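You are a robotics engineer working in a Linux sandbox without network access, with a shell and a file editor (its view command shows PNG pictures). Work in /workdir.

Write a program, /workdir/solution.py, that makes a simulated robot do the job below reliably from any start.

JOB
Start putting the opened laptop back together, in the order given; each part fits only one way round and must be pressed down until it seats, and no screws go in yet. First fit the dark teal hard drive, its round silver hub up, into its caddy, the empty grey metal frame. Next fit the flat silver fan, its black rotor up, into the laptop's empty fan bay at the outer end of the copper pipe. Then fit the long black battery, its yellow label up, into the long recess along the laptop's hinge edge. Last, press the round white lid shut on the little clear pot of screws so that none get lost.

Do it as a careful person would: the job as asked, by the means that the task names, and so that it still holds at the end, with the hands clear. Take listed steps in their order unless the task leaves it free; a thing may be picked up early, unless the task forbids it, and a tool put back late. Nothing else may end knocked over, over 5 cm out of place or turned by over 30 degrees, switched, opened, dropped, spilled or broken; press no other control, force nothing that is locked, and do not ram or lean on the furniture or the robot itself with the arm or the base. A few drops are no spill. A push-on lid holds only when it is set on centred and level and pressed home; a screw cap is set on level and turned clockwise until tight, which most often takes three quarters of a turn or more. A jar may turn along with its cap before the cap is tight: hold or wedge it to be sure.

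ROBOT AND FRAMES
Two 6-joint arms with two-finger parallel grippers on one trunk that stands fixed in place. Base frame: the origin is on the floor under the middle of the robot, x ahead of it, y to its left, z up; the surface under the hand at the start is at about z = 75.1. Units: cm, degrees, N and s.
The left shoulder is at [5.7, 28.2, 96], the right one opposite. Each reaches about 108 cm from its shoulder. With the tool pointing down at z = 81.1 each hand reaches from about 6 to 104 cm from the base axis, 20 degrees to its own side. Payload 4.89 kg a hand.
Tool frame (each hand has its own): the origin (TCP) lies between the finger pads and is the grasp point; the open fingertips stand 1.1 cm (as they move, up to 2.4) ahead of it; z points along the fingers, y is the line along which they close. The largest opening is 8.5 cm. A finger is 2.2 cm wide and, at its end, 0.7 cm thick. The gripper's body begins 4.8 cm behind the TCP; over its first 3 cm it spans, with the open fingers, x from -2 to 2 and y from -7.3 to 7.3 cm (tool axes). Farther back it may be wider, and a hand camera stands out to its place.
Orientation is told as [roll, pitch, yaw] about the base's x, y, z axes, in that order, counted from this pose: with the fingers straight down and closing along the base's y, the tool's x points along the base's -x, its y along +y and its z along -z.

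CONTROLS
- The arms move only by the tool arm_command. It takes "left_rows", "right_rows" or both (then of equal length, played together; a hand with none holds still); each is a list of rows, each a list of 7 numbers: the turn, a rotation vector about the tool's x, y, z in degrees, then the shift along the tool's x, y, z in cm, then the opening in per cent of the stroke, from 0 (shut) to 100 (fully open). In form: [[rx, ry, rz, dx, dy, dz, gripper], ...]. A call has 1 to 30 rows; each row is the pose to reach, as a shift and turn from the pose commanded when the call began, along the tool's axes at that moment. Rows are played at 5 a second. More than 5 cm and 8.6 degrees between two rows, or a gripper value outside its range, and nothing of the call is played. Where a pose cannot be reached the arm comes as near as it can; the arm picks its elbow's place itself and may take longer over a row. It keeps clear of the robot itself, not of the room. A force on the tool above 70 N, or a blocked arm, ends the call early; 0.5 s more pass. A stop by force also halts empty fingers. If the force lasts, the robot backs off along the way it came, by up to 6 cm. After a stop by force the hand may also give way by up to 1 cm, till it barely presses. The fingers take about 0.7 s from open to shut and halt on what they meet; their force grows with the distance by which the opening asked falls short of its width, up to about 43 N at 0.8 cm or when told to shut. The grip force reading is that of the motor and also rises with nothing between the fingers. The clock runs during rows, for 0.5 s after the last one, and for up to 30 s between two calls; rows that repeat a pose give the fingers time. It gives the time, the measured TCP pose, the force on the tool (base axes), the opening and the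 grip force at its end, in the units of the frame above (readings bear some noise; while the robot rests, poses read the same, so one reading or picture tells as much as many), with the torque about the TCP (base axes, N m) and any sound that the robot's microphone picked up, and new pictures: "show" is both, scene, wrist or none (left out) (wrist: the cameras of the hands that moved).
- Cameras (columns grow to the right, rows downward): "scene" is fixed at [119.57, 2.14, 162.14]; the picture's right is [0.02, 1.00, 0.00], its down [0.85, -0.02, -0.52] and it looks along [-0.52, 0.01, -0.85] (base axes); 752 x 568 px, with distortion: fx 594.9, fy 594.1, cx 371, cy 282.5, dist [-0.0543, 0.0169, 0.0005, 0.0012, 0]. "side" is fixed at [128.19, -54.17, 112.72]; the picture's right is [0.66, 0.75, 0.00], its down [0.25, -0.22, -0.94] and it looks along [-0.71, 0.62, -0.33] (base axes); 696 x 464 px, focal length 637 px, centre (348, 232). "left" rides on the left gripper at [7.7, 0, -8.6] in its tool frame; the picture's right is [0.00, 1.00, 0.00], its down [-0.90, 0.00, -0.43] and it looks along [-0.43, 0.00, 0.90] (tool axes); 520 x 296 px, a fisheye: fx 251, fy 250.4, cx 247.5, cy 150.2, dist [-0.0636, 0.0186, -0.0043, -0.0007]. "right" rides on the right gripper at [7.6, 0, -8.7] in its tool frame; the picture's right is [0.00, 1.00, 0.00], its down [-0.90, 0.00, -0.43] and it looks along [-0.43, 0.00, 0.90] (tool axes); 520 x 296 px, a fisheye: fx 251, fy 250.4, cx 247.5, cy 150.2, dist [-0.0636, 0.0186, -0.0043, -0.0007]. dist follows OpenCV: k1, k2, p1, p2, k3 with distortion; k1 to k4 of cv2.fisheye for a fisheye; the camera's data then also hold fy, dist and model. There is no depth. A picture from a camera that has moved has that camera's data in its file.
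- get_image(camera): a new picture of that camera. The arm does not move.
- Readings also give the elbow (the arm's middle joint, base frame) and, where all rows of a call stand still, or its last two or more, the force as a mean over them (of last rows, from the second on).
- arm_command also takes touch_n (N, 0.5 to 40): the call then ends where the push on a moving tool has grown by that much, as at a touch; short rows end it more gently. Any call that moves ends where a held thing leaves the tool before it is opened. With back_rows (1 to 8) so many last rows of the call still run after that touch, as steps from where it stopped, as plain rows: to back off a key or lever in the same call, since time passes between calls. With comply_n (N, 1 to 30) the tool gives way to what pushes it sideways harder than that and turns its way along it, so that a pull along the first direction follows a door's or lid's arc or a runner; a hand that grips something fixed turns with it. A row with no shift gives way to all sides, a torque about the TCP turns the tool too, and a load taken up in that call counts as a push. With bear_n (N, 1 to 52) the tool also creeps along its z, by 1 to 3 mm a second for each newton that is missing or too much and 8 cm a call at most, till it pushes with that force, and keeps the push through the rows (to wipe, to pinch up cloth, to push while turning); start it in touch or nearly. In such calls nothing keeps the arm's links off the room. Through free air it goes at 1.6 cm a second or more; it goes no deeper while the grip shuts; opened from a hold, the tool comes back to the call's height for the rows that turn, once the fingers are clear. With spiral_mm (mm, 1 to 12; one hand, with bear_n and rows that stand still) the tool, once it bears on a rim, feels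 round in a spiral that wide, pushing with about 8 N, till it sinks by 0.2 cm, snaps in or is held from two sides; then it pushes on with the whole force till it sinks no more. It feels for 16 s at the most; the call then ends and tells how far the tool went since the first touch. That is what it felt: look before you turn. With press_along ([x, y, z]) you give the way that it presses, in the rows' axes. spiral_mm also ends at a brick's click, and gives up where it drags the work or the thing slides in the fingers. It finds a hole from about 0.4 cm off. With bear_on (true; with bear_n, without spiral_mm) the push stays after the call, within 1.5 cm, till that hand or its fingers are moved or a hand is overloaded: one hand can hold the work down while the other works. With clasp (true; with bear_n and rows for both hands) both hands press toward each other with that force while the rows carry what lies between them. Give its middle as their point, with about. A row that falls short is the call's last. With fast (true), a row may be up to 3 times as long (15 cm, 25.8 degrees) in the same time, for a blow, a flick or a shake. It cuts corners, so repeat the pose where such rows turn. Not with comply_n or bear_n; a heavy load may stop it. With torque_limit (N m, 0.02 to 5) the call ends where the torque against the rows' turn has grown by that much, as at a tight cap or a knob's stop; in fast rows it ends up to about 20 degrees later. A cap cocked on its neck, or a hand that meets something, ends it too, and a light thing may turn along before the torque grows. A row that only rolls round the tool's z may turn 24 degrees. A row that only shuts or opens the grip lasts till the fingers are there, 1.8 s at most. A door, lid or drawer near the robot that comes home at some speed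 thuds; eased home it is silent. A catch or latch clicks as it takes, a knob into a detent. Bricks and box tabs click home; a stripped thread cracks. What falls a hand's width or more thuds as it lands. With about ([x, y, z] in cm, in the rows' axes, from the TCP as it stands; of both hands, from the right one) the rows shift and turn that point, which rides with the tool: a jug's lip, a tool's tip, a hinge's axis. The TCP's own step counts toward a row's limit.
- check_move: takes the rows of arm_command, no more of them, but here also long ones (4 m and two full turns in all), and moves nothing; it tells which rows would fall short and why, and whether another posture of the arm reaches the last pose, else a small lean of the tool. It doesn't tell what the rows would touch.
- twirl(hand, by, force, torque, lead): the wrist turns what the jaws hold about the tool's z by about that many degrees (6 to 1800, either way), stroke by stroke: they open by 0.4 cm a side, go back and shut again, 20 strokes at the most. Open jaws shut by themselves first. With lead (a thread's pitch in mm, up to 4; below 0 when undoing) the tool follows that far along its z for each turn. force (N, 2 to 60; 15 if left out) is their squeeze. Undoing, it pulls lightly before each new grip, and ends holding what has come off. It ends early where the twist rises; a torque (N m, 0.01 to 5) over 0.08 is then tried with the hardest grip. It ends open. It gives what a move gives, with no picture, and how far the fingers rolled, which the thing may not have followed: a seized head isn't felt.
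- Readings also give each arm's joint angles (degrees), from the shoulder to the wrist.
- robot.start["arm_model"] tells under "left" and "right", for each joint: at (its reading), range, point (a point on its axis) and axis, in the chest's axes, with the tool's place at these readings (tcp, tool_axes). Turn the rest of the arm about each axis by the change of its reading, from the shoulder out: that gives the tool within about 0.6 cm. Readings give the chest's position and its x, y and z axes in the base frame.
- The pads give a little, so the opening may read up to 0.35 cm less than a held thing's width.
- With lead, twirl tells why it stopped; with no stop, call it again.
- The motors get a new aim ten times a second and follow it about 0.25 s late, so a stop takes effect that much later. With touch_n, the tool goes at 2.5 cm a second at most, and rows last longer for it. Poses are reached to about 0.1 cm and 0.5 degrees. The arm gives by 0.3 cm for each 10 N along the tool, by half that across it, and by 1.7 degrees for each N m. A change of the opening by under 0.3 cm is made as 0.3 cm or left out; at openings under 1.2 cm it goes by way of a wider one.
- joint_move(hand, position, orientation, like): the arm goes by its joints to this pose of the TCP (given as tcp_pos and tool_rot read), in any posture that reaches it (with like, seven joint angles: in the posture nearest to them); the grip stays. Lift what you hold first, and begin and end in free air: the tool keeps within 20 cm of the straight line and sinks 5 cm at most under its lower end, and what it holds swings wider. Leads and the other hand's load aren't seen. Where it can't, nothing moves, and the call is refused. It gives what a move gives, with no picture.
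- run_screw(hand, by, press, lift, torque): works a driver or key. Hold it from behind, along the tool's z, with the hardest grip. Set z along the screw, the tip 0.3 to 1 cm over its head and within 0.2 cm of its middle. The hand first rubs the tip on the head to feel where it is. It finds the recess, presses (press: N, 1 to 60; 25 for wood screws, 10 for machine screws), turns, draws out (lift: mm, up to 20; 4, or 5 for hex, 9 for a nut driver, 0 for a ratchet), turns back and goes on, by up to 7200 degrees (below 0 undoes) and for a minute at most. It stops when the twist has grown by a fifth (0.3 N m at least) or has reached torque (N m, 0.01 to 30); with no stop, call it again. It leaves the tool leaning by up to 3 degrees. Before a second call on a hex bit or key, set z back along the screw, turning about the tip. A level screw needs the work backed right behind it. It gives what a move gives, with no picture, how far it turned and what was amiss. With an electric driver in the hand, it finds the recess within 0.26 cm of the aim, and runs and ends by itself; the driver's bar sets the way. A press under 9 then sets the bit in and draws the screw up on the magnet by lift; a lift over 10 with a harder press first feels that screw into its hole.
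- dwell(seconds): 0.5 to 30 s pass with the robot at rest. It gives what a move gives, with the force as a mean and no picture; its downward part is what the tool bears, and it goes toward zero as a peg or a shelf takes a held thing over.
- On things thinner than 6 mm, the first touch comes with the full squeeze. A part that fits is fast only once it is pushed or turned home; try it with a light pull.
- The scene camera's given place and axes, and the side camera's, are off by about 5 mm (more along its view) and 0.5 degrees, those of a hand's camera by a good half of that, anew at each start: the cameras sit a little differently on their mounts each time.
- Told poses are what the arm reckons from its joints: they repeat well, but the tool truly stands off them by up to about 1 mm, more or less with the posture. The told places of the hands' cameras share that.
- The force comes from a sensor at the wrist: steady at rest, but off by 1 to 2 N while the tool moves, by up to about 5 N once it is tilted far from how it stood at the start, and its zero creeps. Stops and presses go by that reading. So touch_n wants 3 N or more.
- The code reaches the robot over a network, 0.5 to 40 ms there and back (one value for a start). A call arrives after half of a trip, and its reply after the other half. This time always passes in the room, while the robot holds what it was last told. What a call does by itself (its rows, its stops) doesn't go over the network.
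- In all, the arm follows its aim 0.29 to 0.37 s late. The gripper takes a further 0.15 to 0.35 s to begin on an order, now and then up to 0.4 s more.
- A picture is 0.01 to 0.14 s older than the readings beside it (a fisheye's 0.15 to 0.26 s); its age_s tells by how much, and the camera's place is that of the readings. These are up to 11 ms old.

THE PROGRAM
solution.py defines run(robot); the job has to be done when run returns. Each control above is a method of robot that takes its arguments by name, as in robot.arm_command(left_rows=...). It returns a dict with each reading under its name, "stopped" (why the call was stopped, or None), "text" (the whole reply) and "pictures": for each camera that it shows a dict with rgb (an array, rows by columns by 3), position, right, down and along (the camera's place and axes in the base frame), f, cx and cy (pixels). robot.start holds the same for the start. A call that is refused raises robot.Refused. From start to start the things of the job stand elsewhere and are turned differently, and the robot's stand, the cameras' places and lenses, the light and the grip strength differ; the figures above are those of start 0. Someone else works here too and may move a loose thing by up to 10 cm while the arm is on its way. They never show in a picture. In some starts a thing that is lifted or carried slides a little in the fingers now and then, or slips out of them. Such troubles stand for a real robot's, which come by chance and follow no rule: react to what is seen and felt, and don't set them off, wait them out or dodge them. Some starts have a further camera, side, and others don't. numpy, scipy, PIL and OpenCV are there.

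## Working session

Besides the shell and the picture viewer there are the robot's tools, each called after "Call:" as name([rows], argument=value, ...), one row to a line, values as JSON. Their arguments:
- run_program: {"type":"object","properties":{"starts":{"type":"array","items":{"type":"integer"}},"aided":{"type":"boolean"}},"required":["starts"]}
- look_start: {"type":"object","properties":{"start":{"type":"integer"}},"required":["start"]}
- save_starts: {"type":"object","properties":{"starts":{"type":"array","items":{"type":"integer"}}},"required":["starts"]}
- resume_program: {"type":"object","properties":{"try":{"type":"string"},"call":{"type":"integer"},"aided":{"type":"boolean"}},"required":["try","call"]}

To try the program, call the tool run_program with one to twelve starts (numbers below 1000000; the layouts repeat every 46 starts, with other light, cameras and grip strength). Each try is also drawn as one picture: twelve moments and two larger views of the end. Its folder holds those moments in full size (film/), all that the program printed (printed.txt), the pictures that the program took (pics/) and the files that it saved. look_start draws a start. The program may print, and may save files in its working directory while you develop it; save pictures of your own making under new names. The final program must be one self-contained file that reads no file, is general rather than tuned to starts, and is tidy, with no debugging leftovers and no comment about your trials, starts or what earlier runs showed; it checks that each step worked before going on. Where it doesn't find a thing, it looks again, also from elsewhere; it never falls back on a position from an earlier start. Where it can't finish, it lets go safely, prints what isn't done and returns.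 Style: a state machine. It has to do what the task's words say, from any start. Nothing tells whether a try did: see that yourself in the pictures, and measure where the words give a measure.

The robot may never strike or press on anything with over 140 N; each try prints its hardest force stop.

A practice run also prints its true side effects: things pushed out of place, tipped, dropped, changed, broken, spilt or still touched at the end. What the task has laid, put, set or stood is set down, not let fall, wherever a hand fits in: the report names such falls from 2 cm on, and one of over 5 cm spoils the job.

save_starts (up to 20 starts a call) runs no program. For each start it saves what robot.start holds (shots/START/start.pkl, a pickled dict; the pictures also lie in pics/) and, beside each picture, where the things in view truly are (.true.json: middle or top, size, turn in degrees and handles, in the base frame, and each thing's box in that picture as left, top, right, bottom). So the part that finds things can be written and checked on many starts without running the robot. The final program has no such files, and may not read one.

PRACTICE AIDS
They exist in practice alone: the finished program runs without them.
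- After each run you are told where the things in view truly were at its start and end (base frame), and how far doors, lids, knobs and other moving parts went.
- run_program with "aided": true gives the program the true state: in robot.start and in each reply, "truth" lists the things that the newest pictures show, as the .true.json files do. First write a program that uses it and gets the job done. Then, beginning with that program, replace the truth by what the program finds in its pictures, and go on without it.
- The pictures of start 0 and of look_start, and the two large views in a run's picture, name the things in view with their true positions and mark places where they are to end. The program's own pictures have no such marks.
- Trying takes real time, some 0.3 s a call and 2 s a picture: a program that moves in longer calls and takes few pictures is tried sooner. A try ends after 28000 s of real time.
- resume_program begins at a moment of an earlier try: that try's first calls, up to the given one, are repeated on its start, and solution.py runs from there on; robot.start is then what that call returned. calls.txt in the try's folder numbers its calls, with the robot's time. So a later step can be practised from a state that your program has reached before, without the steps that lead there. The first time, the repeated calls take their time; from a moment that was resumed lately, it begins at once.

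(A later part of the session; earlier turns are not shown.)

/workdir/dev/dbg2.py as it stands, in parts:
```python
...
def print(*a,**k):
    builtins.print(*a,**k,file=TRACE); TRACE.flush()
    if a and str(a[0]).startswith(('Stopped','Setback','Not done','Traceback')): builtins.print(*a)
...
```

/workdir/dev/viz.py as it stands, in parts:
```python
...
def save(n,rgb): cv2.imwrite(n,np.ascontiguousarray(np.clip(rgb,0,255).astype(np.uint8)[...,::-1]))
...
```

Call:
run_program(starts=[175,176,177,178,179,180,181,182,183,184,185,186])

```text
start 175: the program ran to its end; ended at 459 s after 303 calls; force stops 0; side effects: none; picture: runs/061_start175/film.png
truly, at the start (base frame, cm): drive caddy middle [93.1, -1.6, 75.4], turned -146.0 degrees; opened laptop middle [51.4, 22.6, 76.5], turned -94.0 degrees; screw pot middle [60.3, -4.0, 76.1], turned -90.0 degrees; screw pot lid middle [57.0, -13.0, 75.4], turned -90.0 degrees; toothbrush middle [54.9, -3.3, 75.8], turned 23.0 degrees; 4 GB memory module middle [58.4, 29.8, 76.6], turned -94.0 degrees; copper heat sink middle [50.2, 33.9, 76.6], turned -94.0 degrees; hard drive middle [79.0, 23.0, 75.4], turned 0.0 degrees; wireless card middle [49.1, 27.6, 76.7], turned -94.0 degrees; steel parts dish middle [90.0, 38.0, 76.6], turned -90.0 degrees; laptop battery middle [68.6, 16.4, 75.5], turned -90.0 degrees; laptop screen lid middle [51.5, 22.6, 75.3], turned to -0.0 degrees (shut 0.0, open 130.0); solid state drive middle [75.5, -28.0, 75.4], turned -98.0 degrees; fan rotor middle [91.0, 21.0, 75.4], turned to 0.0 degrees (shut 0.0, open 360.0); laptop fan middle [91.6, 20.8, 75.4], turned -90.0 degrees; cleaning cloth middle [103.5, 34.2, 75.1], its own corners [[95.5, 38.1,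 75.1], [95.7, 38.1, 75.2], [111.5, 37.7, 75.2], [111.4, 37.8, 75.1]], 54% lying open
truly, at the end (base frame, cm): drive caddy middle [92.7, -1.4, 75.4], turned -146.0 degrees; opened laptop middle [51.4, 22.6, 76.5], turned -94.0 degrees; screw pot middle [60.4, -3.9, 76.1], turned -90.0 degrees; copper heat sink middle [50.2, 33.9, 76.6], turned -94.0 degrees; laptop fan middle [47.1, 34.1, 76.5], turned -94.0 degrees; fan rotor middle [46.5, 34.3, 76.5], turned to 0.0 degrees (shut 0.0, open 360.0); wireless card middle [49.1, 27.6, 76.7], turned -94.0 degrees; 4 GB memory module middle [58.4, 29.8, 76.6], turned -94.0 degrees; laptop battery middle [40.7, 22.8, 76.6], turned -94.0 degrees; laptop screen lid middle [51.5, 22.6, 75.3], turned to -0.0 degrees (shut 0.0, open 130.0); laptop charger cord middle [74.3, -67.2, 77.6]
truly, parts that move: laptop screen lid turns from 0 (shut) to 130 (open) degrees: -0 at the start, -0 to -0 on the way, -0 at the end; fan rotor turns from 0 (shut) to 360 (open) degrees: 0 at the start, 0 to 0.1 on the way, 0 at the end

start 176: the program ran to its end; ended at 413 s after 273 calls; force stops 0; side effects: none; picture: runs/061_start176/film.png
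truly, at the start (base frame, cm): drive caddy middle [87.5, -1.4, 75.4], turned -128.0 degrees; opened laptop middle [49.6, 13.3, 76.5], turned -89.0 degrees; screw pot middle [60.3, -9.0, 76.1], turned -90.0 degrees; copper heat sink middle [47.3, 24.5, 76.6], turned -89.0 degrees; 4 GB memory module middle [55.9, 21.2, 76.6], turned -89.0 degrees; screw pot lid middle [57.0, -18.0, 75.4], turned -90.0 degrees; wireless card middle [46.8, 18.1, 76.7], turned -89.0 degrees; toothbrush middle [54.9, -8.3, 75.8], turned 23.0 degrees; laptop screen lid middle [49.7, 13.3, 75.3], turned to -0.0 degrees (shut 0.0, open 130.0); laptop battery middle [68.6, 11.4, 75.5], turned -90.0 degrees; solid state drive middle [75.5, -33.0, 75.4], turned -98.0 degrees; hard drive middle [79.0, 18.0, 75.4], turned 0.0 degrees; 8 GB memory module middle [82.0, -40.0, 75.2], turned -78.0 degrees; steel parts dish middle [90.0, 33.0, 76.6], turned -90.0 degrees
truly, at the end (base frame, cm): drive caddy middle [87.1, -1.3, 75.4], turned -129.0 degrees; opened laptop middle [49.6, 13.3, 76.5], turned -89.0 degrees; screw pot middle [60.4, -9.0, 76.1], turned -90.0 degrees; copper heat sink middle [47.3, 24.5, 76.6], turned -89.0 degrees; laptop fan middle [44.1, 24.3, 76.5], turned -89.0 degrees; fan rotor middle [43.5, 24.5, 76.5], turned to 0.0 degrees (shut 0.0, open 360.0); 4 GB memory module middle [55.8, 21.2, 76.6], turned -89.0 degrees; wireless card middle [46.8, 18.1, 76.7], turned -89.0 degrees; laptop battery middle [38.9, 12.5, 76.6], turned -89.0 degrees; laptop screen lid middle [49.7, 13.3, 75.3], turned to -0.0 degrees (shut 0.0, open 130.0); solid state drive middle [75.5, -33.0, 75.4], turned -98.0 degrees
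truly, parts that move: laptop screen lid turns from 0 (shut) to 130 (open) degrees: -0 at the start, -0 to -0 on the way, -0 at the end; fan rotor turns from 0 (shut) to 360 (open) degrees: 0 at the start, 0 to 0.1 on the way, 0 at the end

start 177: the program ran to its end; ended at 510 s after 334 calls; force stops 0; side effects: none; picture: runs/061_start177/film.png
truly, at the start (base frame, cm): drive caddy middle [83.3, -16.1, 75.4], turned -54.0 degrees; opened laptop middle [54.6, 13.3, 76.5], turned -89.0 degrees; screw pot middle [65.3, -9.0, 76.1], turned -90.0 degrees; screw pot lid middle [62.0, -18.0, 75.4], turned -90.0 degrees; 4 GB memory module middle [60.9, 21.2, 76.6], turned -89.0 degrees; toothbrush middle [59.9, -8.3, 75.8], turned 23.0 degrees; hard drive middle [84.0, 18.0, 75.4], turned 0.0 degrees; laptop battery middle [73.6, 11.4, 75.5], turned -90.0 degrees; copper heat sink middle [52.3, 24.5, 76.6], turned -89.0 degrees; wireless card middle [51.8, 18.1, 76.7], turned -89.0 degrees; solid state drive middle [80.5, -33.0, 75.4], turned -98.0 degrees; laptop screen lid middle [54.7, 13.3, 75.3], turned to -0.0 degrees (shut 0.0, open 130.0); steel parts dish middle [95.0, 33.0, 76.6], turned -90.0 degrees; fan rotor middle [96.0, 16.0, 75.4], turned to 0.0 degrees (shut 0.0, open 360.0); laptop fan middle [96.6, 15.8, 75.4], turned -90.0 degrees; 8 GB memory module middle [87.0, -40.0, 75.2], turned -78.0 degrees
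truly, at the end (base frame, cm): drive caddy middle [82.3, -16.7, 75.4], turned -53.0 degrees; opened laptop middle [54.6, 13.3, 76.5], turned -89.0 degrees; screw pot middle [65.5, -8.9, 76.1], turned -89.0 degrees; copper heat sink middle [52.3, 24.5, 76.6], turned -89.0 degrees; laptop fan middle [49.2, 24.3, 76.5], turned -89.0 degrees; fan rotor middle [48.6, 24.5, 76.5], turned to -0.1 degrees (shut 0.0, open 360.0); wireless card middle [51.8, 18.1, 76.7], turned -89.0 degrees; 4 GB memory module middle [60.9, 21.2, 76.6], turned -89.0 degrees; laptop battery middle [44.0, 12.5, 76.6], turned -89.0 degrees
truly, parts that move: laptop screen lid turns from 0 (shut) to 130 (open) degrees: -0 at the start, -0 to -0 on the way, -0 at the end; fan rotor turns from 0 (shut) to 360 (open) degrees: 0 at the start, -0.1 to 0 on the way, -0.1 at the end

start 178: the program ran to its end; ended at 341 s after 223 calls; force stops 0; side effects: none; picture: runs/061_start178/film.png
truly, at the start (base frame, cm): drive caddy middle [68.8, -10.4, 75.4], turned -163.0 degrees; opened laptop middle [44.6, 18.3, 76.5], turned -89.0 degrees; screw pot middle [55.3, -4.0, 76.1], turned -90.0 degrees; steel parts dish middle [85.0, 38.0, 76.6], turned -90.0 degrees; hard drive middle [74.0, 23.0, 75.4], turned 0.0 degrees; screw pot lid middle [52.0, -13.0, 75.4], turned -90.0 degrees; fan rotor middle [86.0, 21.0, 75.4], turned to 0.0 degrees (shut 0.0, open 360.0); laptop fan middle [86.6, 20.8, 75.4], turned -90.0 degrees; laptop battery middle [63.6, 16.4, 75.5], turned -90.0 degrees; toothbrush middle [49.9, -3.3, 75.8], turned 23.0 degrees; 4 GB memory module middle [50.9, 26.2, 76.6], turned -89.0 degrees; cleaning cloth middle [98.5, 34.2, 75.1], its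 own corners [[90.5, 38.1, 75.1], [90.7, 38.1, 75.2], [106.5, 37.7, 75.2], [106.4, 37.8, 75.1]], 54% lying open; heat sink screw middle [45.4, 29.3, 76.7], turned -89.0 degrees; solid state drive middle [70.5, -28.0, 75.4], turned -98.0 degrees; heat sink screw middle [45.3, 24.2, 76.7], turned -89.0 degrees; copper heat sink middle [42.3, 29.5, 76.6], turned -89.0 degrees
truly, at the end (base frame, cm): drive caddy middle [68.6, -10.0, 75.4], turned -163.0 degrees; opened laptop middle [44.6, 18.3, 76.5], turned -89.0 degrees; screw pot middle [55.4, -4.0, 76.1], turned -90.0 degrees; copper heat sink middle [42.3, 29.5, 76.6], turned -89.0 degrees; laptop fan middle [39.2, 29.3, 76.5], turned -89.0 degrees; fan rotor middle [38.6, 29.5, 76.5], turned to 0.2 degrees (shut 0.0, open 360.0); 4 GB memory module middle [50.9, 26.2, 76.6], turned -89.0 degrees; wireless card middle [41.8, 23.1, 76.7], turned -89.0 degrees; laptop charger cord middle [69.3, -67.2, 77.6]; laptop screen lid middle [44.7, 18.3, 75.3], turned to -0.0 degrees (shut 0.0, open 130.0); laptop battery middle [34.0, 17.5, 76.6], turned -89.0 degrees; solid state drive middle [70.5, -28.0, 75.4], turned -98.0 degrees; laptop charger plug middle [72.5, -73.2, 78.4], turned -90.0 degrees
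truly, parts that move: fan rotor turns from 0 (shut) to 360 (open) degrees: 0 at the start, 0 to 0.2 on the way, 0.2 at the end; laptop screen lid turns from 0 (shut) to 130 (open) degrees: -0 at the start, -0 to -0 on the way, -0 at the end

start 179: the program ran to its end; ended at 330 s after 226 calls; force stops 0; side effects: none; picture: runs/061_start179/film.png
truly, at the start (base frame, cm): drive caddy middle [77.2, -13.3, 75.4], turned -131.0 degrees; opened laptop middle [44.6, 18.3, 76.5], turned -89.0 degrees; screw pot middle [55.3, -4.0, 76.1], turned -90.0 degrees; solid state drive middle [70.5, -28.0, 75.4], turned -98.0 degrees; screw pot lid middle [52.0, -13.0, 75.4], turned -90.0 degrees; 4 GB memory module middle [50.9, 26.2, 76.6], turned -89.0 degrees; toothbrush middle [49.9, -3.3, 75.8], turned 23.0 degrees; 8 GB memory module middle [77.0, -35.0, 75.2], turned -78.0 degrees; copper heat sink middle [42.3, 29.5, 76.6], turned -89.0 degrees; hard drive middle [74.0, 23.0, 75.4], turned 0.0 degrees; steel parts dish middle [85.0, 38.0, 76.6], turned -90.0 degrees; laptop battery middle [63.6, 16.4, 75.5], turned -90.0 degrees; wireless card middle [41.8, 23.1, 76.7], turned -89.0 degrees; laptop charging plug middle [91.5, -23.9, 75.5], turned 0.0 degrees; laptop screen lid middle [44.7, 18.3, 75.3], turned to -0.0 degrees (shut 0.0, open 130.0); fan rotor middle [86.0, 21.0, 75.4], turned to 0.0 degrees (shut 0.0, open 360.0)
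truly, at the end (base frame, cm): drive caddy middle [76.7, -13.0, 75.4], turned -131.0 degrees; opened laptop middle [44.6, 18.4, 76.5], turned -89.0 degrees; screw pot middle [55.3, -4.0, 76.1], turned -90.0 degrees; copper heat sink middle [42.3, 29.5, 76.6], turned -89.0 degrees; laptop fan middle [39.2, 29.4, 76.5], turned -89.0 degrees; fan rotor middle [38.6, 29.6, 76.5], turned to 0.1 degrees (shut 0.0, open 360.0); 4 GB memory module middle [50.9, 26.3, 76.6], turned -89.0 degrees; wireless card middle [41.8, 23.1, 76.7], turned -89.0 degrees; laptop charger cord middle [69.3, -67.2, 77.6]; laptop screen lid middle [44.7, 18.4, 75.3], turned to -0.0 degrees (shut 0.0, open 130.0); laptop battery middle [33.9, 17.6, 76.6], turned -89.0 degrees; solid state drive middle [70.5, -28.0, 75.4], turned -98.0 degrees
truly, parts that move: laptop screen lid turns from 0 (shut) to 130 (open) degrees: -0 at the start, -0 to -0 on the way, -0 at the end; fan rotor turns from 0 (shut) to 360 (open) degrees: 0 at the start, 0 to 0.1 on the way, 0.1 at the end

start 180: the program ran to its end; ended at 430 s after 278 calls; force stops 0; side effects: none; picture: runs/061_start180/film.png
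truly, at the start (base frame, cm): drive caddy middle [94.0, -15.4, 75.4], turned -43.0 degrees; opened laptop middle [49.6, 13.3, 76.5], turned -89.0 degrees; screw pot middle [60.3, -9.0, 76.1], turned -90.0 degrees; 4 GB memory module middle [55.9, 21.2, 76.6], turned -89.0 degrees; copper heat sink middle [47.3, 24.5, 76.6], turned -89.0 degrees; wireless card middle [46.8, 18.1, 76.7], turned -89.0 degrees; laptop screen lid middle [49.7, 13.3, 75.3], turned to -0.0 degrees (shut 0.0, open 130.0); laptop battery middle [68.6, 11.4, 75.5], turned -90.0 degrees; hard drive middle [79.0, 18.0, 75.4], turned 0.0 degrees; screw pot lid middle [57.0, -18.0, 75.4], turned -90.0 degrees; solid state drive middle [75.5, -33.0, 75.4], turned -98.0 degrees; toothbrush middle [54.9, -8.3, 75.8], turned 23.0 degrees; steel parts dish middle [90.0, 33.0, 76.6], turned -90.0 degrees; 8 GB memory module middle [82.0, -40.0, 75.2], turned -78.0 degrees; fan rotor middle [91.0, 16.0, 75.4], turned to 0.0 degrees (shut 0.0, open 360.0); laptop fan middle [91.6, 15.8, 75.4], turned -90.0 degrees
truly, at the end (base frame, cm): drive caddy middle [93.8, -15.7, 75.4], turned -43.0 degrees; opened laptop middle [49.6, 13.3, 76.5], turned -89.0 degrees; screw pot middle [60.4, -9.0, 76.1], turned -90.0 degrees; copper heat sink middle [47.3, 24.5, 76.6], turned -89.0 degrees; laptop fan middle [44.2, 24.3, 76.5], turned -89.0 degrees; fan rotor middle [43.6, 24.5, 76.5], turned to 0.1 degrees (shut 0.0, open 360.0); 4 GB memory module middle [55.9, 21.2, 76.6], turned -89.0 degrees; wireless card middle [46.8, 18.1, 76.7], turned -89.0 degrees; laptop battery middle [39.0, 12.5, 76.6], turned -89.0 degrees; solid state drive middle [75.5, -33.0, 75.4], turned -98.0 degrees; laptop screen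 lid middle [49.7, 13.3, 75.3], turned to -0.0 degrees (shut 0.0, open 130.0); laptop charger cord middle [74.3, -72.2, 77.6]
truly, parts that move: laptop screen lid turns from 0 (shut) to 130 (open) degrees: -0 at the start, -0 to -0 on the way, -0 at the end; fan rotor turns from 0 (shut) to 360 (open) degrees: 0 at the start, 0 to 0.1 on the way, 0.1 at the end

start 181: the program ran to its end; ended at 455 s after 300 calls; force stops 0; side effects: none; picture: runs/061_start181/film.png
truly, at the start (base frame, cm): drive caddy middle [92.0, -1.6, 75.4], turned 105.0 degrees; opened laptop middle [54.6, 18.3, 76.5], turned -89.0 degrees; screw pot middle [65.3, -4.0, 76.1], turned -90.0 degrees; 4 GB memory module middle [60.9, 26.2, 76.6], turned -89.0 degrees; screw pot lid middle [62.0, -13.0, 75.4], turned -90.0 degrees; copper heat sink middle [52.3, 29.5, 76.6], turned -89.0 degrees; toothbrush middle [59.9, -3.3, 75.8], turned 23.0 degrees; wireless card middle [51.8, 23.1, 76.7], turned -89.0 degrees; laptop screen lid middle [54.7, 18.3, 75.3], turned to -0.0 degrees (shut 0.0, open 130.0); laptop battery middle [73.6, 16.4, 75.5], turned -90.0 degrees; hard drive middle [84.0, 23.0, 75.4], turned 0.0 degrees; steel parts dish middle [95.0, 38.0, 76.6], turned -90.0 degrees; solid state drive middle [80.5, -28.0, 75.4], turned -98.0 degrees; caddy screw middle [97.0, 38.0, 76.3], turned -90.0 degrees; fan rotor middle [96.0, 21.0, 75.4], turned to 0.0 degrees (shut 0.0, open 360.0); laptop fan middle [96.6, 20.8, 75.4], turned -90.0 degrees
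truly, at the end (base frame, cm): drive caddy middle [89.0, -2.3, 75.4], turned 105.0 degrees; opened laptop middle [54.6, 18.3, 76.5], turned -89.0 degrees; screw pot middle [65.3, -3.9, 76.1], turned -90.0 degrees; copper heat sink middle [52.3, 29.5, 76.6], turned -89.0 degrees; laptop fan middle [49.1, 29.3, 76.5], turned -88.0 degrees; fan rotor middle [48.6, 29.5, 76.5], turned to 0.2 degrees (shut 0.0, open 360.0); wireless card middle [51.8, 23.1, 76.7], turned -89.0 degrees; 4 GB memory module middle [60.8, 26.2, 76.6], turned -89.0 degrees; laptop battery middle [43.9, 17.5, 76.6], turned -89.0 degrees; laptop screen lid middle [54.7, 18.3, 75.3], turned to -0.0 degrees (shut 0.0, open 130.0)
truly, parts that move: laptop screen lid turns from 0 (shut) to 130 (open) degrees: -0 at the start, -0 to -0 on the way, -0 at the end; fan rotor turns from 0 (shut) to 360 (open) degrees: 0 at the start, 0 to 0.2 on the way, 0.2 at the end

start 182: the program ran to its end; ended at 359 s after 245 calls; force stops 0; side effects: none; picture: runs/061_start182/film.png
truly, at the start (base frame, cm): drive caddy middle [75.3, -22.8, 75.4], turned 47.0 degrees; opened laptop middle [49.6, 8.3, 76.5], turned -89.0 degrees; screw pot middle [60.3, -14.0, 76.1], turned -90.0 degrees; 4 GB memory module middle [55.9, 16.2, 76.6], turned -89.0 degrees; screw pot lid middle [57.0, -23.0, 75.4], turned -90.0 degrees; laptop battery middle [68.6, 6.4, 75.5], turned -90.0 degrees; hard drive middle [79.0, 13.0, 75.4], turned 0.0 degrees; solid state drive middle [75.5, -38.0, 75.4], turned -98.0 degrees; copper heat sink middle [47.3, 19.5, 76.6], turned -89.0 degrees; toothbrush middle [54.9, -13.3, 75.8], turned 23.0 degrees; wireless card middle [46.8, 13.1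, 76.7], turned -89.0 degrees; fan screw middle [88.5, 26.5, 76.3], turned -90.0 degrees; caddy screw middle [88.0, 28.0, 76.3], turned -90.0 degrees; laptop screen lid middle [49.7, 8.3, 75.3], turned to -0.0 degrees (shut 0.0, open 130.0); caddy screw middle [90.0, 26.0, 76.3], turned -90.0 degrees; steel parts dish middle [90.0, 28.0, 76.6], turned -90.0 degrees
truly, at the end (base frame, cm): drive caddy middle [75.2, -22.4, 75.4], turned 47.0 degrees; opened laptop middle [49.6, 8.3, 76.5], turned -89.0 degrees; screw pot middle [60.4, -14.0, 76.1], turned -90.0 degrees; copper heat sink middle [47.3, 19.5, 76.6], turned -89.0 degrees; laptop fan middle [44.1, 19.3, 76.5], turned -89.0 degrees; fan rotor middle [43.6, 19.5, 76.5], turned to -0.0 degrees (shut 0.0, open 360.0); solid state drive middle [75.5, -38.0, 75.4], turned -98.0 degrees; 4 GB memory module middle [55.8, 16.2, 76.6], turned -89.0 degrees; wireless card middle [46.8, 13.1, 76.7], turned -89.0 degrees
truly, parts that move: laptop screen lid turns from 0 (shut) to 130 (open) degrees: -0 at the start, -0 to -0 on the way, -0 at the end; fan rotor turns from 0 (shut) to 360 (open) degrees: 0 at the start, 0 to 0 on the way, -0 at the end

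start 183: the program ran to its end; ended at 420 s after 279 calls; force stops 0; side effects: none; picture: runs/061_start183/film.png
truly, at the start (base frame, cm): drive caddy middle [81.9, 6.7, 75.4], turned 140.0 degrees; opened laptop middle [52.5, 21.1, 76.5], turned 87.0 degrees; screw pot middle [60.3, -4.0, 76.1], turned -90.0 degrees; screw pot lid middle [57.0, -13.0, 75.4], turned -90.0 degrees; solid state drive middle [75.5, -28.0, 75.4], turned -98.0 degrees; toothbrush middle [54.9, -3.3, 75.8], turned 23.0 degrees; 8 GB memory module middle [82.0, -35.0, 75.2], turned -78.0 degrees; laptop screen lid middle [52.4, 21.1, 75.3], turned to -0.0 degrees (shut 0.0, open 130.0); wireless card middle [55.0, 16.2, 76.7], turned 87.0 degrees; 4 GB memory module middle [45.7, 13.6, 76.6], turned 87.0 degrees; copper heat sink middle [54.0, 9.8, 76.6], turned 87.0 degrees; laptop battery middle [68.6, 16.4, 75.5], turned -90.0 degrees; laptop charging plug middle [96.5, -23.9, 75.5], turned 0.0 degrees; hard drive middle [79.0, 23.0, 75.4], turned 0.0 degrees
truly, at the end (base frame, cm): drive caddy middle [82.1, 7.0, 75.4], turned 140.0 degrees; opened laptop middle [52.4, 21.1, 76.5], turned 87.0 degrees; screw pot middle [60.3, -3.9, 76.1], turned -91.0 degrees; laptop screen lid middle [52.4, 21.1, 75.3], turned to -0.0 degrees (shut 0.0, open 130.0); laptop charger cord middle [74.3, -67.2, 77.6]; laptop battery middle [63.2, 21.2, 76.6], turned 87.0 degrees; wireless card middle [54.9, 16.2, 76.7], turned 87.0 degrees; 4 GB memory module middle [45.7, 13.7, 76.6], turned 87.0 degrees; wireless card screw middle [56.4, 16.1, 76.6], turned 87.0 degrees
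truly, parts that move: laptop screen lid turns from 0 (shut) to 130 (open) degrees: -0 at the start, -0 to -0 on the way, -0 at the end; fan rotor turns from 0 (shut) to 360 (open) degrees: 0 at the start, -7.2 to 0 on the way, -7.2 at the end

start 184: the program ran to its end; ended at 392 s after 256 calls; force stops 0; side effects: none; picture: runs/061_start184/film.png
truly, at the start (base frame, cm): drive caddy middle [94.7, 3.3, 75.4], turned -9.0 degrees; opened laptop middle [54.1, 14.6, 76.5], turned 91.0 degrees; screw pot middle [60.3, -9.0, 76.1], turned -90.0 degrees; screw pot lid middle [57.0, -18.0, 75.4], turned -90.0 degrees; laptop screen lid middle [54.0, 14.6, 75.3], turned to -0.0 degrees (shut 0.0, open 130.0); wireless card middle [56.9, 9.9, 76.7], turned 91.0 degrees; toothbrush middle [54.9, -8.3, 75.8], turned 23.0 degrees; laptop battery middle [68.6, 11.4, 75.5], turned -90.0 degrees; 4 GB memory module middle [47.8, 6.7, 76.6], turned 91.0 degrees; copper heat sink middle [56.4, 3.5, 76.6], turned 91.0 degrees; hard drive middle [79.0, 18.0, 75.4], turned 0.0 degrees; solid state drive middle [75.5, -33.0, 75.4], turned -98.0 degrees; steel parts dish middle [90.0, 33.0, 76.6], turned -90.0 degrees; fan rotor middle [91.0, 16.0, 75.4], turned to 0.0 degrees (shut 0.0, open 360.0); laptop fan middle [91.6, 15.8, 75.4], turned -90.0 degrees; 8 GB memory module middle [82.0, -40.0, 75.2], turned -78.0 degrees
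truly, at the end (base frame, cm): drive caddy middle [94.9, 3.6, 75.4], turned -8.0 degrees; opened laptop middle [54.0, 14.6, 76.5], turned 91.0 degrees; screw pot middle [60.3, -9.0, 76.1], turned -90.0 degrees; laptop screen lid middle [53.9, 14.6, 75.3], turned to -0.0 degrees (shut 0.0, open 130.0); solid state drive middle [75.5, -33.0, 75.4], turned -98.0 degrees
truly, parts that move: laptop screen lid turns from 0 (shut) to 130 (open) degrees: -0 at the start, -0 to -0 on the way, -0 at the end; fan rotor turns from 0 (shut) to 360 (open) degrees: 0 at the start, -7.3 to 0.1 on the way, -7.3 at the end

start 185: the program ran to its end; ended at 399 s after 275 calls; force stops 0; side effects: none; picture: runs/061_start185/film.png
truly, at the start (base frame, cm): drive caddy middle [87.8, -0.8, 75.4], turned 87.0 degrees; opened laptop middle [54.6, 8.3, 76.5], turned -89.0 degrees; screw pot middle [65.3, -14.0, 76.1], turned -90.0 degrees; screw pot lid middle [62.0, -23.0, 75.4], turned -90.0 degrees; 4 GB memory module middle [60.9, 16.2, 76.6], turned -89.0 degrees; copper heat sink middle [52.3, 19.5, 76.6], turned -89.0 degrees; wireless card middle [51.8, 13.1, 76.7], turned -89.0 degrees; toothbrush middle [59.9, -13.3, 75.8], turned 23.0 degrees; laptop screen lid middle [54.7, 8.3, 75.3], turned to -0.0 degrees (shut 0.0, open 130.0); laptop battery middle [73.6, 6.4, 75.5], turned -90.0 degrees; hard drive middle [84.0, 13.0, 75.4], turned 0.0 degrees; solid state drive middle [80.5, -38.0, 75.4], turned -98.0 degrees; steel parts dish middle [95.0, 28.0, 76.6], turned -90.0 degrees; 8 GB memory module middle [87.0, -45.0, 75.2], turned -78.0 degrees
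truly, at the end (base frame, cm): drive caddy middle [87.4, -0.6, 75.4], turned 87.0 degrees; opened laptop middle [54.6, 8.3, 76.5], turned -89.0 degrees; screw pot middle [65.4, -13.9, 76.1], turned -90.0 degrees; copper heat sink middle [52.3, 19.5, 76.6], turned -89.0 degrees; laptop fan middle [49.2, 19.3, 76.5], turned -89.0 degrees; fan rotor middle [48.6, 19.5, 76.5], turned to -0.0 degrees (shut 0.0, open 360.0); wireless card middle [51.8, 13.1, 76.7], turned -89.0 degrees
truly, parts that move: laptop screen lid turns from 0 (shut) to 130 (open) degrees: -0 at the start, -0 to -0 on the way, -0 at the end; fan rotor turns from 0 (shut) to 360 (open) degrees: 0 at the start, 0 to 0 on the way, -0 at the end

start 186: the program ran to its end; ended at 407 s after 274 calls; force stops 0; side effects: none; picture: runs/061_start186/film.png
truly, at the start (base frame, cm): drive caddy middle [81.5, 9.5, 75.4], turned 156.0 degrees; opened laptop middle [49.6, 18.3, 76.5], turned -89.0 degrees; screw pot middle [60.3, -4.0, 76.1], turned -90.0 degrees; screw pot lid middle [57.0, -13.0, 75.4], turned -90.0 degrees; toothbrush middle [54.9, -3.3, 75.8], turned 23.0 degrees; 4 GB memory module middle [55.9, 26.2, 76.6], turned -89.0 degrees; hard drive middle [79.0, 23.0, 75.4], turned 0.0 degrees; caddy screw middle [88.0, 38.0, 76.3], turned -90.0 degrees; fan screw middle [88.5, 36.5, 76.3], turned -90.0 degrees; solid state drive middle [75.5, -28.0, 75.4], turned -98.0 degrees; laptop battery middle [68.6, 16.4, 75.5], turned -90.0 degrees; copper heat sink middle [47.3, 29.5, 76.6], turned -89.0 degrees; caddy screw middle [90.0, 36.0, 76.3], turned -90.0 degrees; caddy screw middle [90.0, 40.0, 76.3], turned -90.0 degrees; steel parts dish middle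 [90.0, 38.0, 76.6], turned -90.0 degrees; fan screw middle [91.5, 39.5, 76.3], turned -90.0 degrees
truly, at the end (base frame, cm): drive caddy middle [81.3, 9.2, 75.4], turned 156.0 degrees; opened laptop middle [49.6, 18.3, 76.5], turned -89.0 degrees; screw pot middle [60.4, -3.9, 76.1], turned -90.0 degrees; copper heat sink middle [47.3, 29.5, 76.6], turned -89.0 degrees; laptop fan middle [44.2, 29.3, 76.5], turned -88.0 degrees; fan rotor middle [43.6, 29.5, 76.5], turned to 0.1 degrees (shut 0.0, open 360.0); wireless card middle [46.8, 23.1, 76.7], turned -89.0 degrees; 4 GB memory module middle [55.9, 26.2, 76.6], turned -89.0 degrees; laptop battery middle [39.0, 17.5, 76.6], turned -89.0 degrees; laptop screen lid middle [49.7, 18.3, 75.3], turned to -0.0 degrees (shut 0.0, open 130.0); laptop charger cord middle [74.3, -67.2, 77.6]
truly, parts that move: laptop screen lid turns from 0 (shut) to 130 (open) degrees: -0 at the start, -0 to -0 on the way, -0 at the end; fan rotor turns from 0 (shut) to 360 (open) degrees: 0 at the start, 0 to 0.1 on the way, 0.1 at the end
```

```bash
cd /workdir && md5sum solution.py && ls runs | tail -15 && ls runs/061_start175 && python -c "
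from PIL import Image
import glob
for f in sorted(glob.glob('runs/061_*/film.png')): print(f, Image.open(f).size)"
```

```text
c1d3a41458d35297d60eae7c8d6fb946  solution.py
060_start172
060_start173
060_start174
061_start175
061_start176
061_start177
061_start178
061_start179
061_start180
061_start181
061_start182
061_start183
061_start184
061_start185
061_start186
calls.txt
film
film.png
pics
printed.txt
solution.py
runs/061_start175/film.png (1280, 1000)
runs/061_start176/film.png (1280, 1000)
runs/061_start177/film.png (1280, 1000)
runs/061_start178/film.png (1280, 1000)
runs/061_start179/film.png (1280, 1000)
runs/061_start180/film.png (1280, 1000)
runs/061_start181/film.png (1280, 1000)
runs/061_start182/film.png (1280, 1000)
runs/061_start183/film.png (1280, 1000)
runs/061_start184/film.png (1280, 1000)
runs/061_start185/film.png (1280, 1000)
runs/061_start186/film.png (1280, 1000)
```

View /workdir/runs/061_start182/film.png

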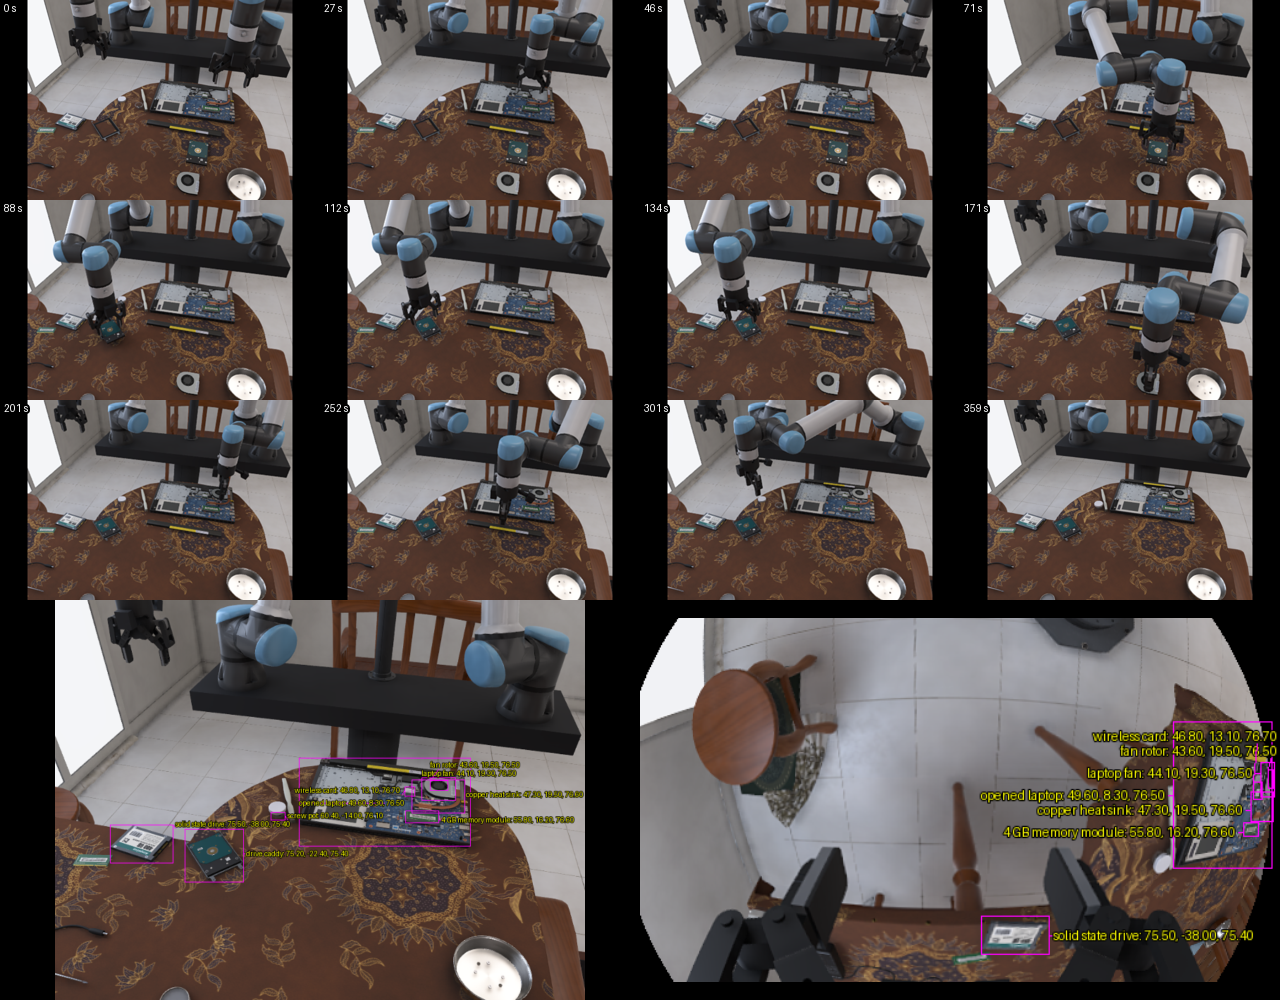

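```bash
cd /workdir && ls runs/061_start182/film; for s in 175 176 177 178 179 180 181 182 183 184 185 186; do echo "== $s"; cat runs/061_start$s/printed.txt | head -20; wc -l < runs/061_start$s/calls.txt; done
```

```text
00_0s.png
01_27s.png
02_46s.png
03_71s.png
04_88s.png
05_112s.png
06_134s.png
07_171s.png
08_201s.png
09_252s.png
10_301s.png
11_359s.png
== 175
303
== 176
273
== 177
334
== 178
223
== 179
226
== 180
278
== 181
300
== 182
245
== 183
279
== 184
256
== 185
275
== 186
274
```

```bash
cd /workdir && python -c "
from PIL import Image
import glob
for s in range(175,187):
    f=sorted(glob.glob(f'runs/061_start{s}/film/*.png'))[-1]
    print(f, Image.open(f).size)
"; ls runs/061_start182/pics | tail -12; tail -12 runs/061_start182/calls.txt
```

```text
runs/061_start175/film/11_459s.png (640, 400)
runs/061_start176/film/11_413s.png (640, 400)
runs/061_start177/film/11_510s.png (640, 400)
runs/061_start178/film/11_341s.png (640, 400)
runs/061_start179/film/11_330s.png (640, 400)
runs/061_start180/film/11_430s.png (640, 400)
runs/061_start181/film/11_455s.png (640, 400)
runs/061_start182/film/11_359s.png (640, 400)
runs/061_start183/film/11_420s.png (640, 400)
runs/061_start184/film/11_392s.png (640, 400)
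runs/061_start185/film/11_399s.png (640, 400)
runs/061_start186/film/11_407s.png (640, 400)
249_left.json
249_left.png
251_left.json
251_left.png
253_left.json
253_left.png
255_left.json
255_left.png
258_left.json
258_left.png
279_left.json
279_left.png
234 339.6 s arm_command
235 340.8 s arm_command
236 342.2 s arm_command
237 344.8 s arm_command
238 346.0 s arm_command
239 347.3 s arm_command
240 350.1 s arm_command
241 351.3 s arm_command
242 351.3 s get_image
243 356.1 s arm_command
244 357.5 s arm_command
245 358.7 s arm_command
```

```bash
cd /workdir && python -c "
from PIL import Image, ImageDraw
import glob
for k,ss in enumerate([range(175,181),range(181,187)]):
    W,H=860,480
    im=Image.new('RGB',(W*2,H*3))
    for i,s in enumerate(ss):
        f=sorted(glob.glob(f'runs/061_start{s}/film/*.png'))[-1]
        a=Image.open(f).convert('RGB').crop((70,110,570,390)).resize((W,H),Image.LANCZOS)
        ImageDraw.Draw(a).text((5,5),str(s),fill=(255,255,0))
        im.paste(a,((i%2)*W,(i//2)*H))
    im.save(f'tmp/end{k}.png')
"
```

```text
(no output)
```

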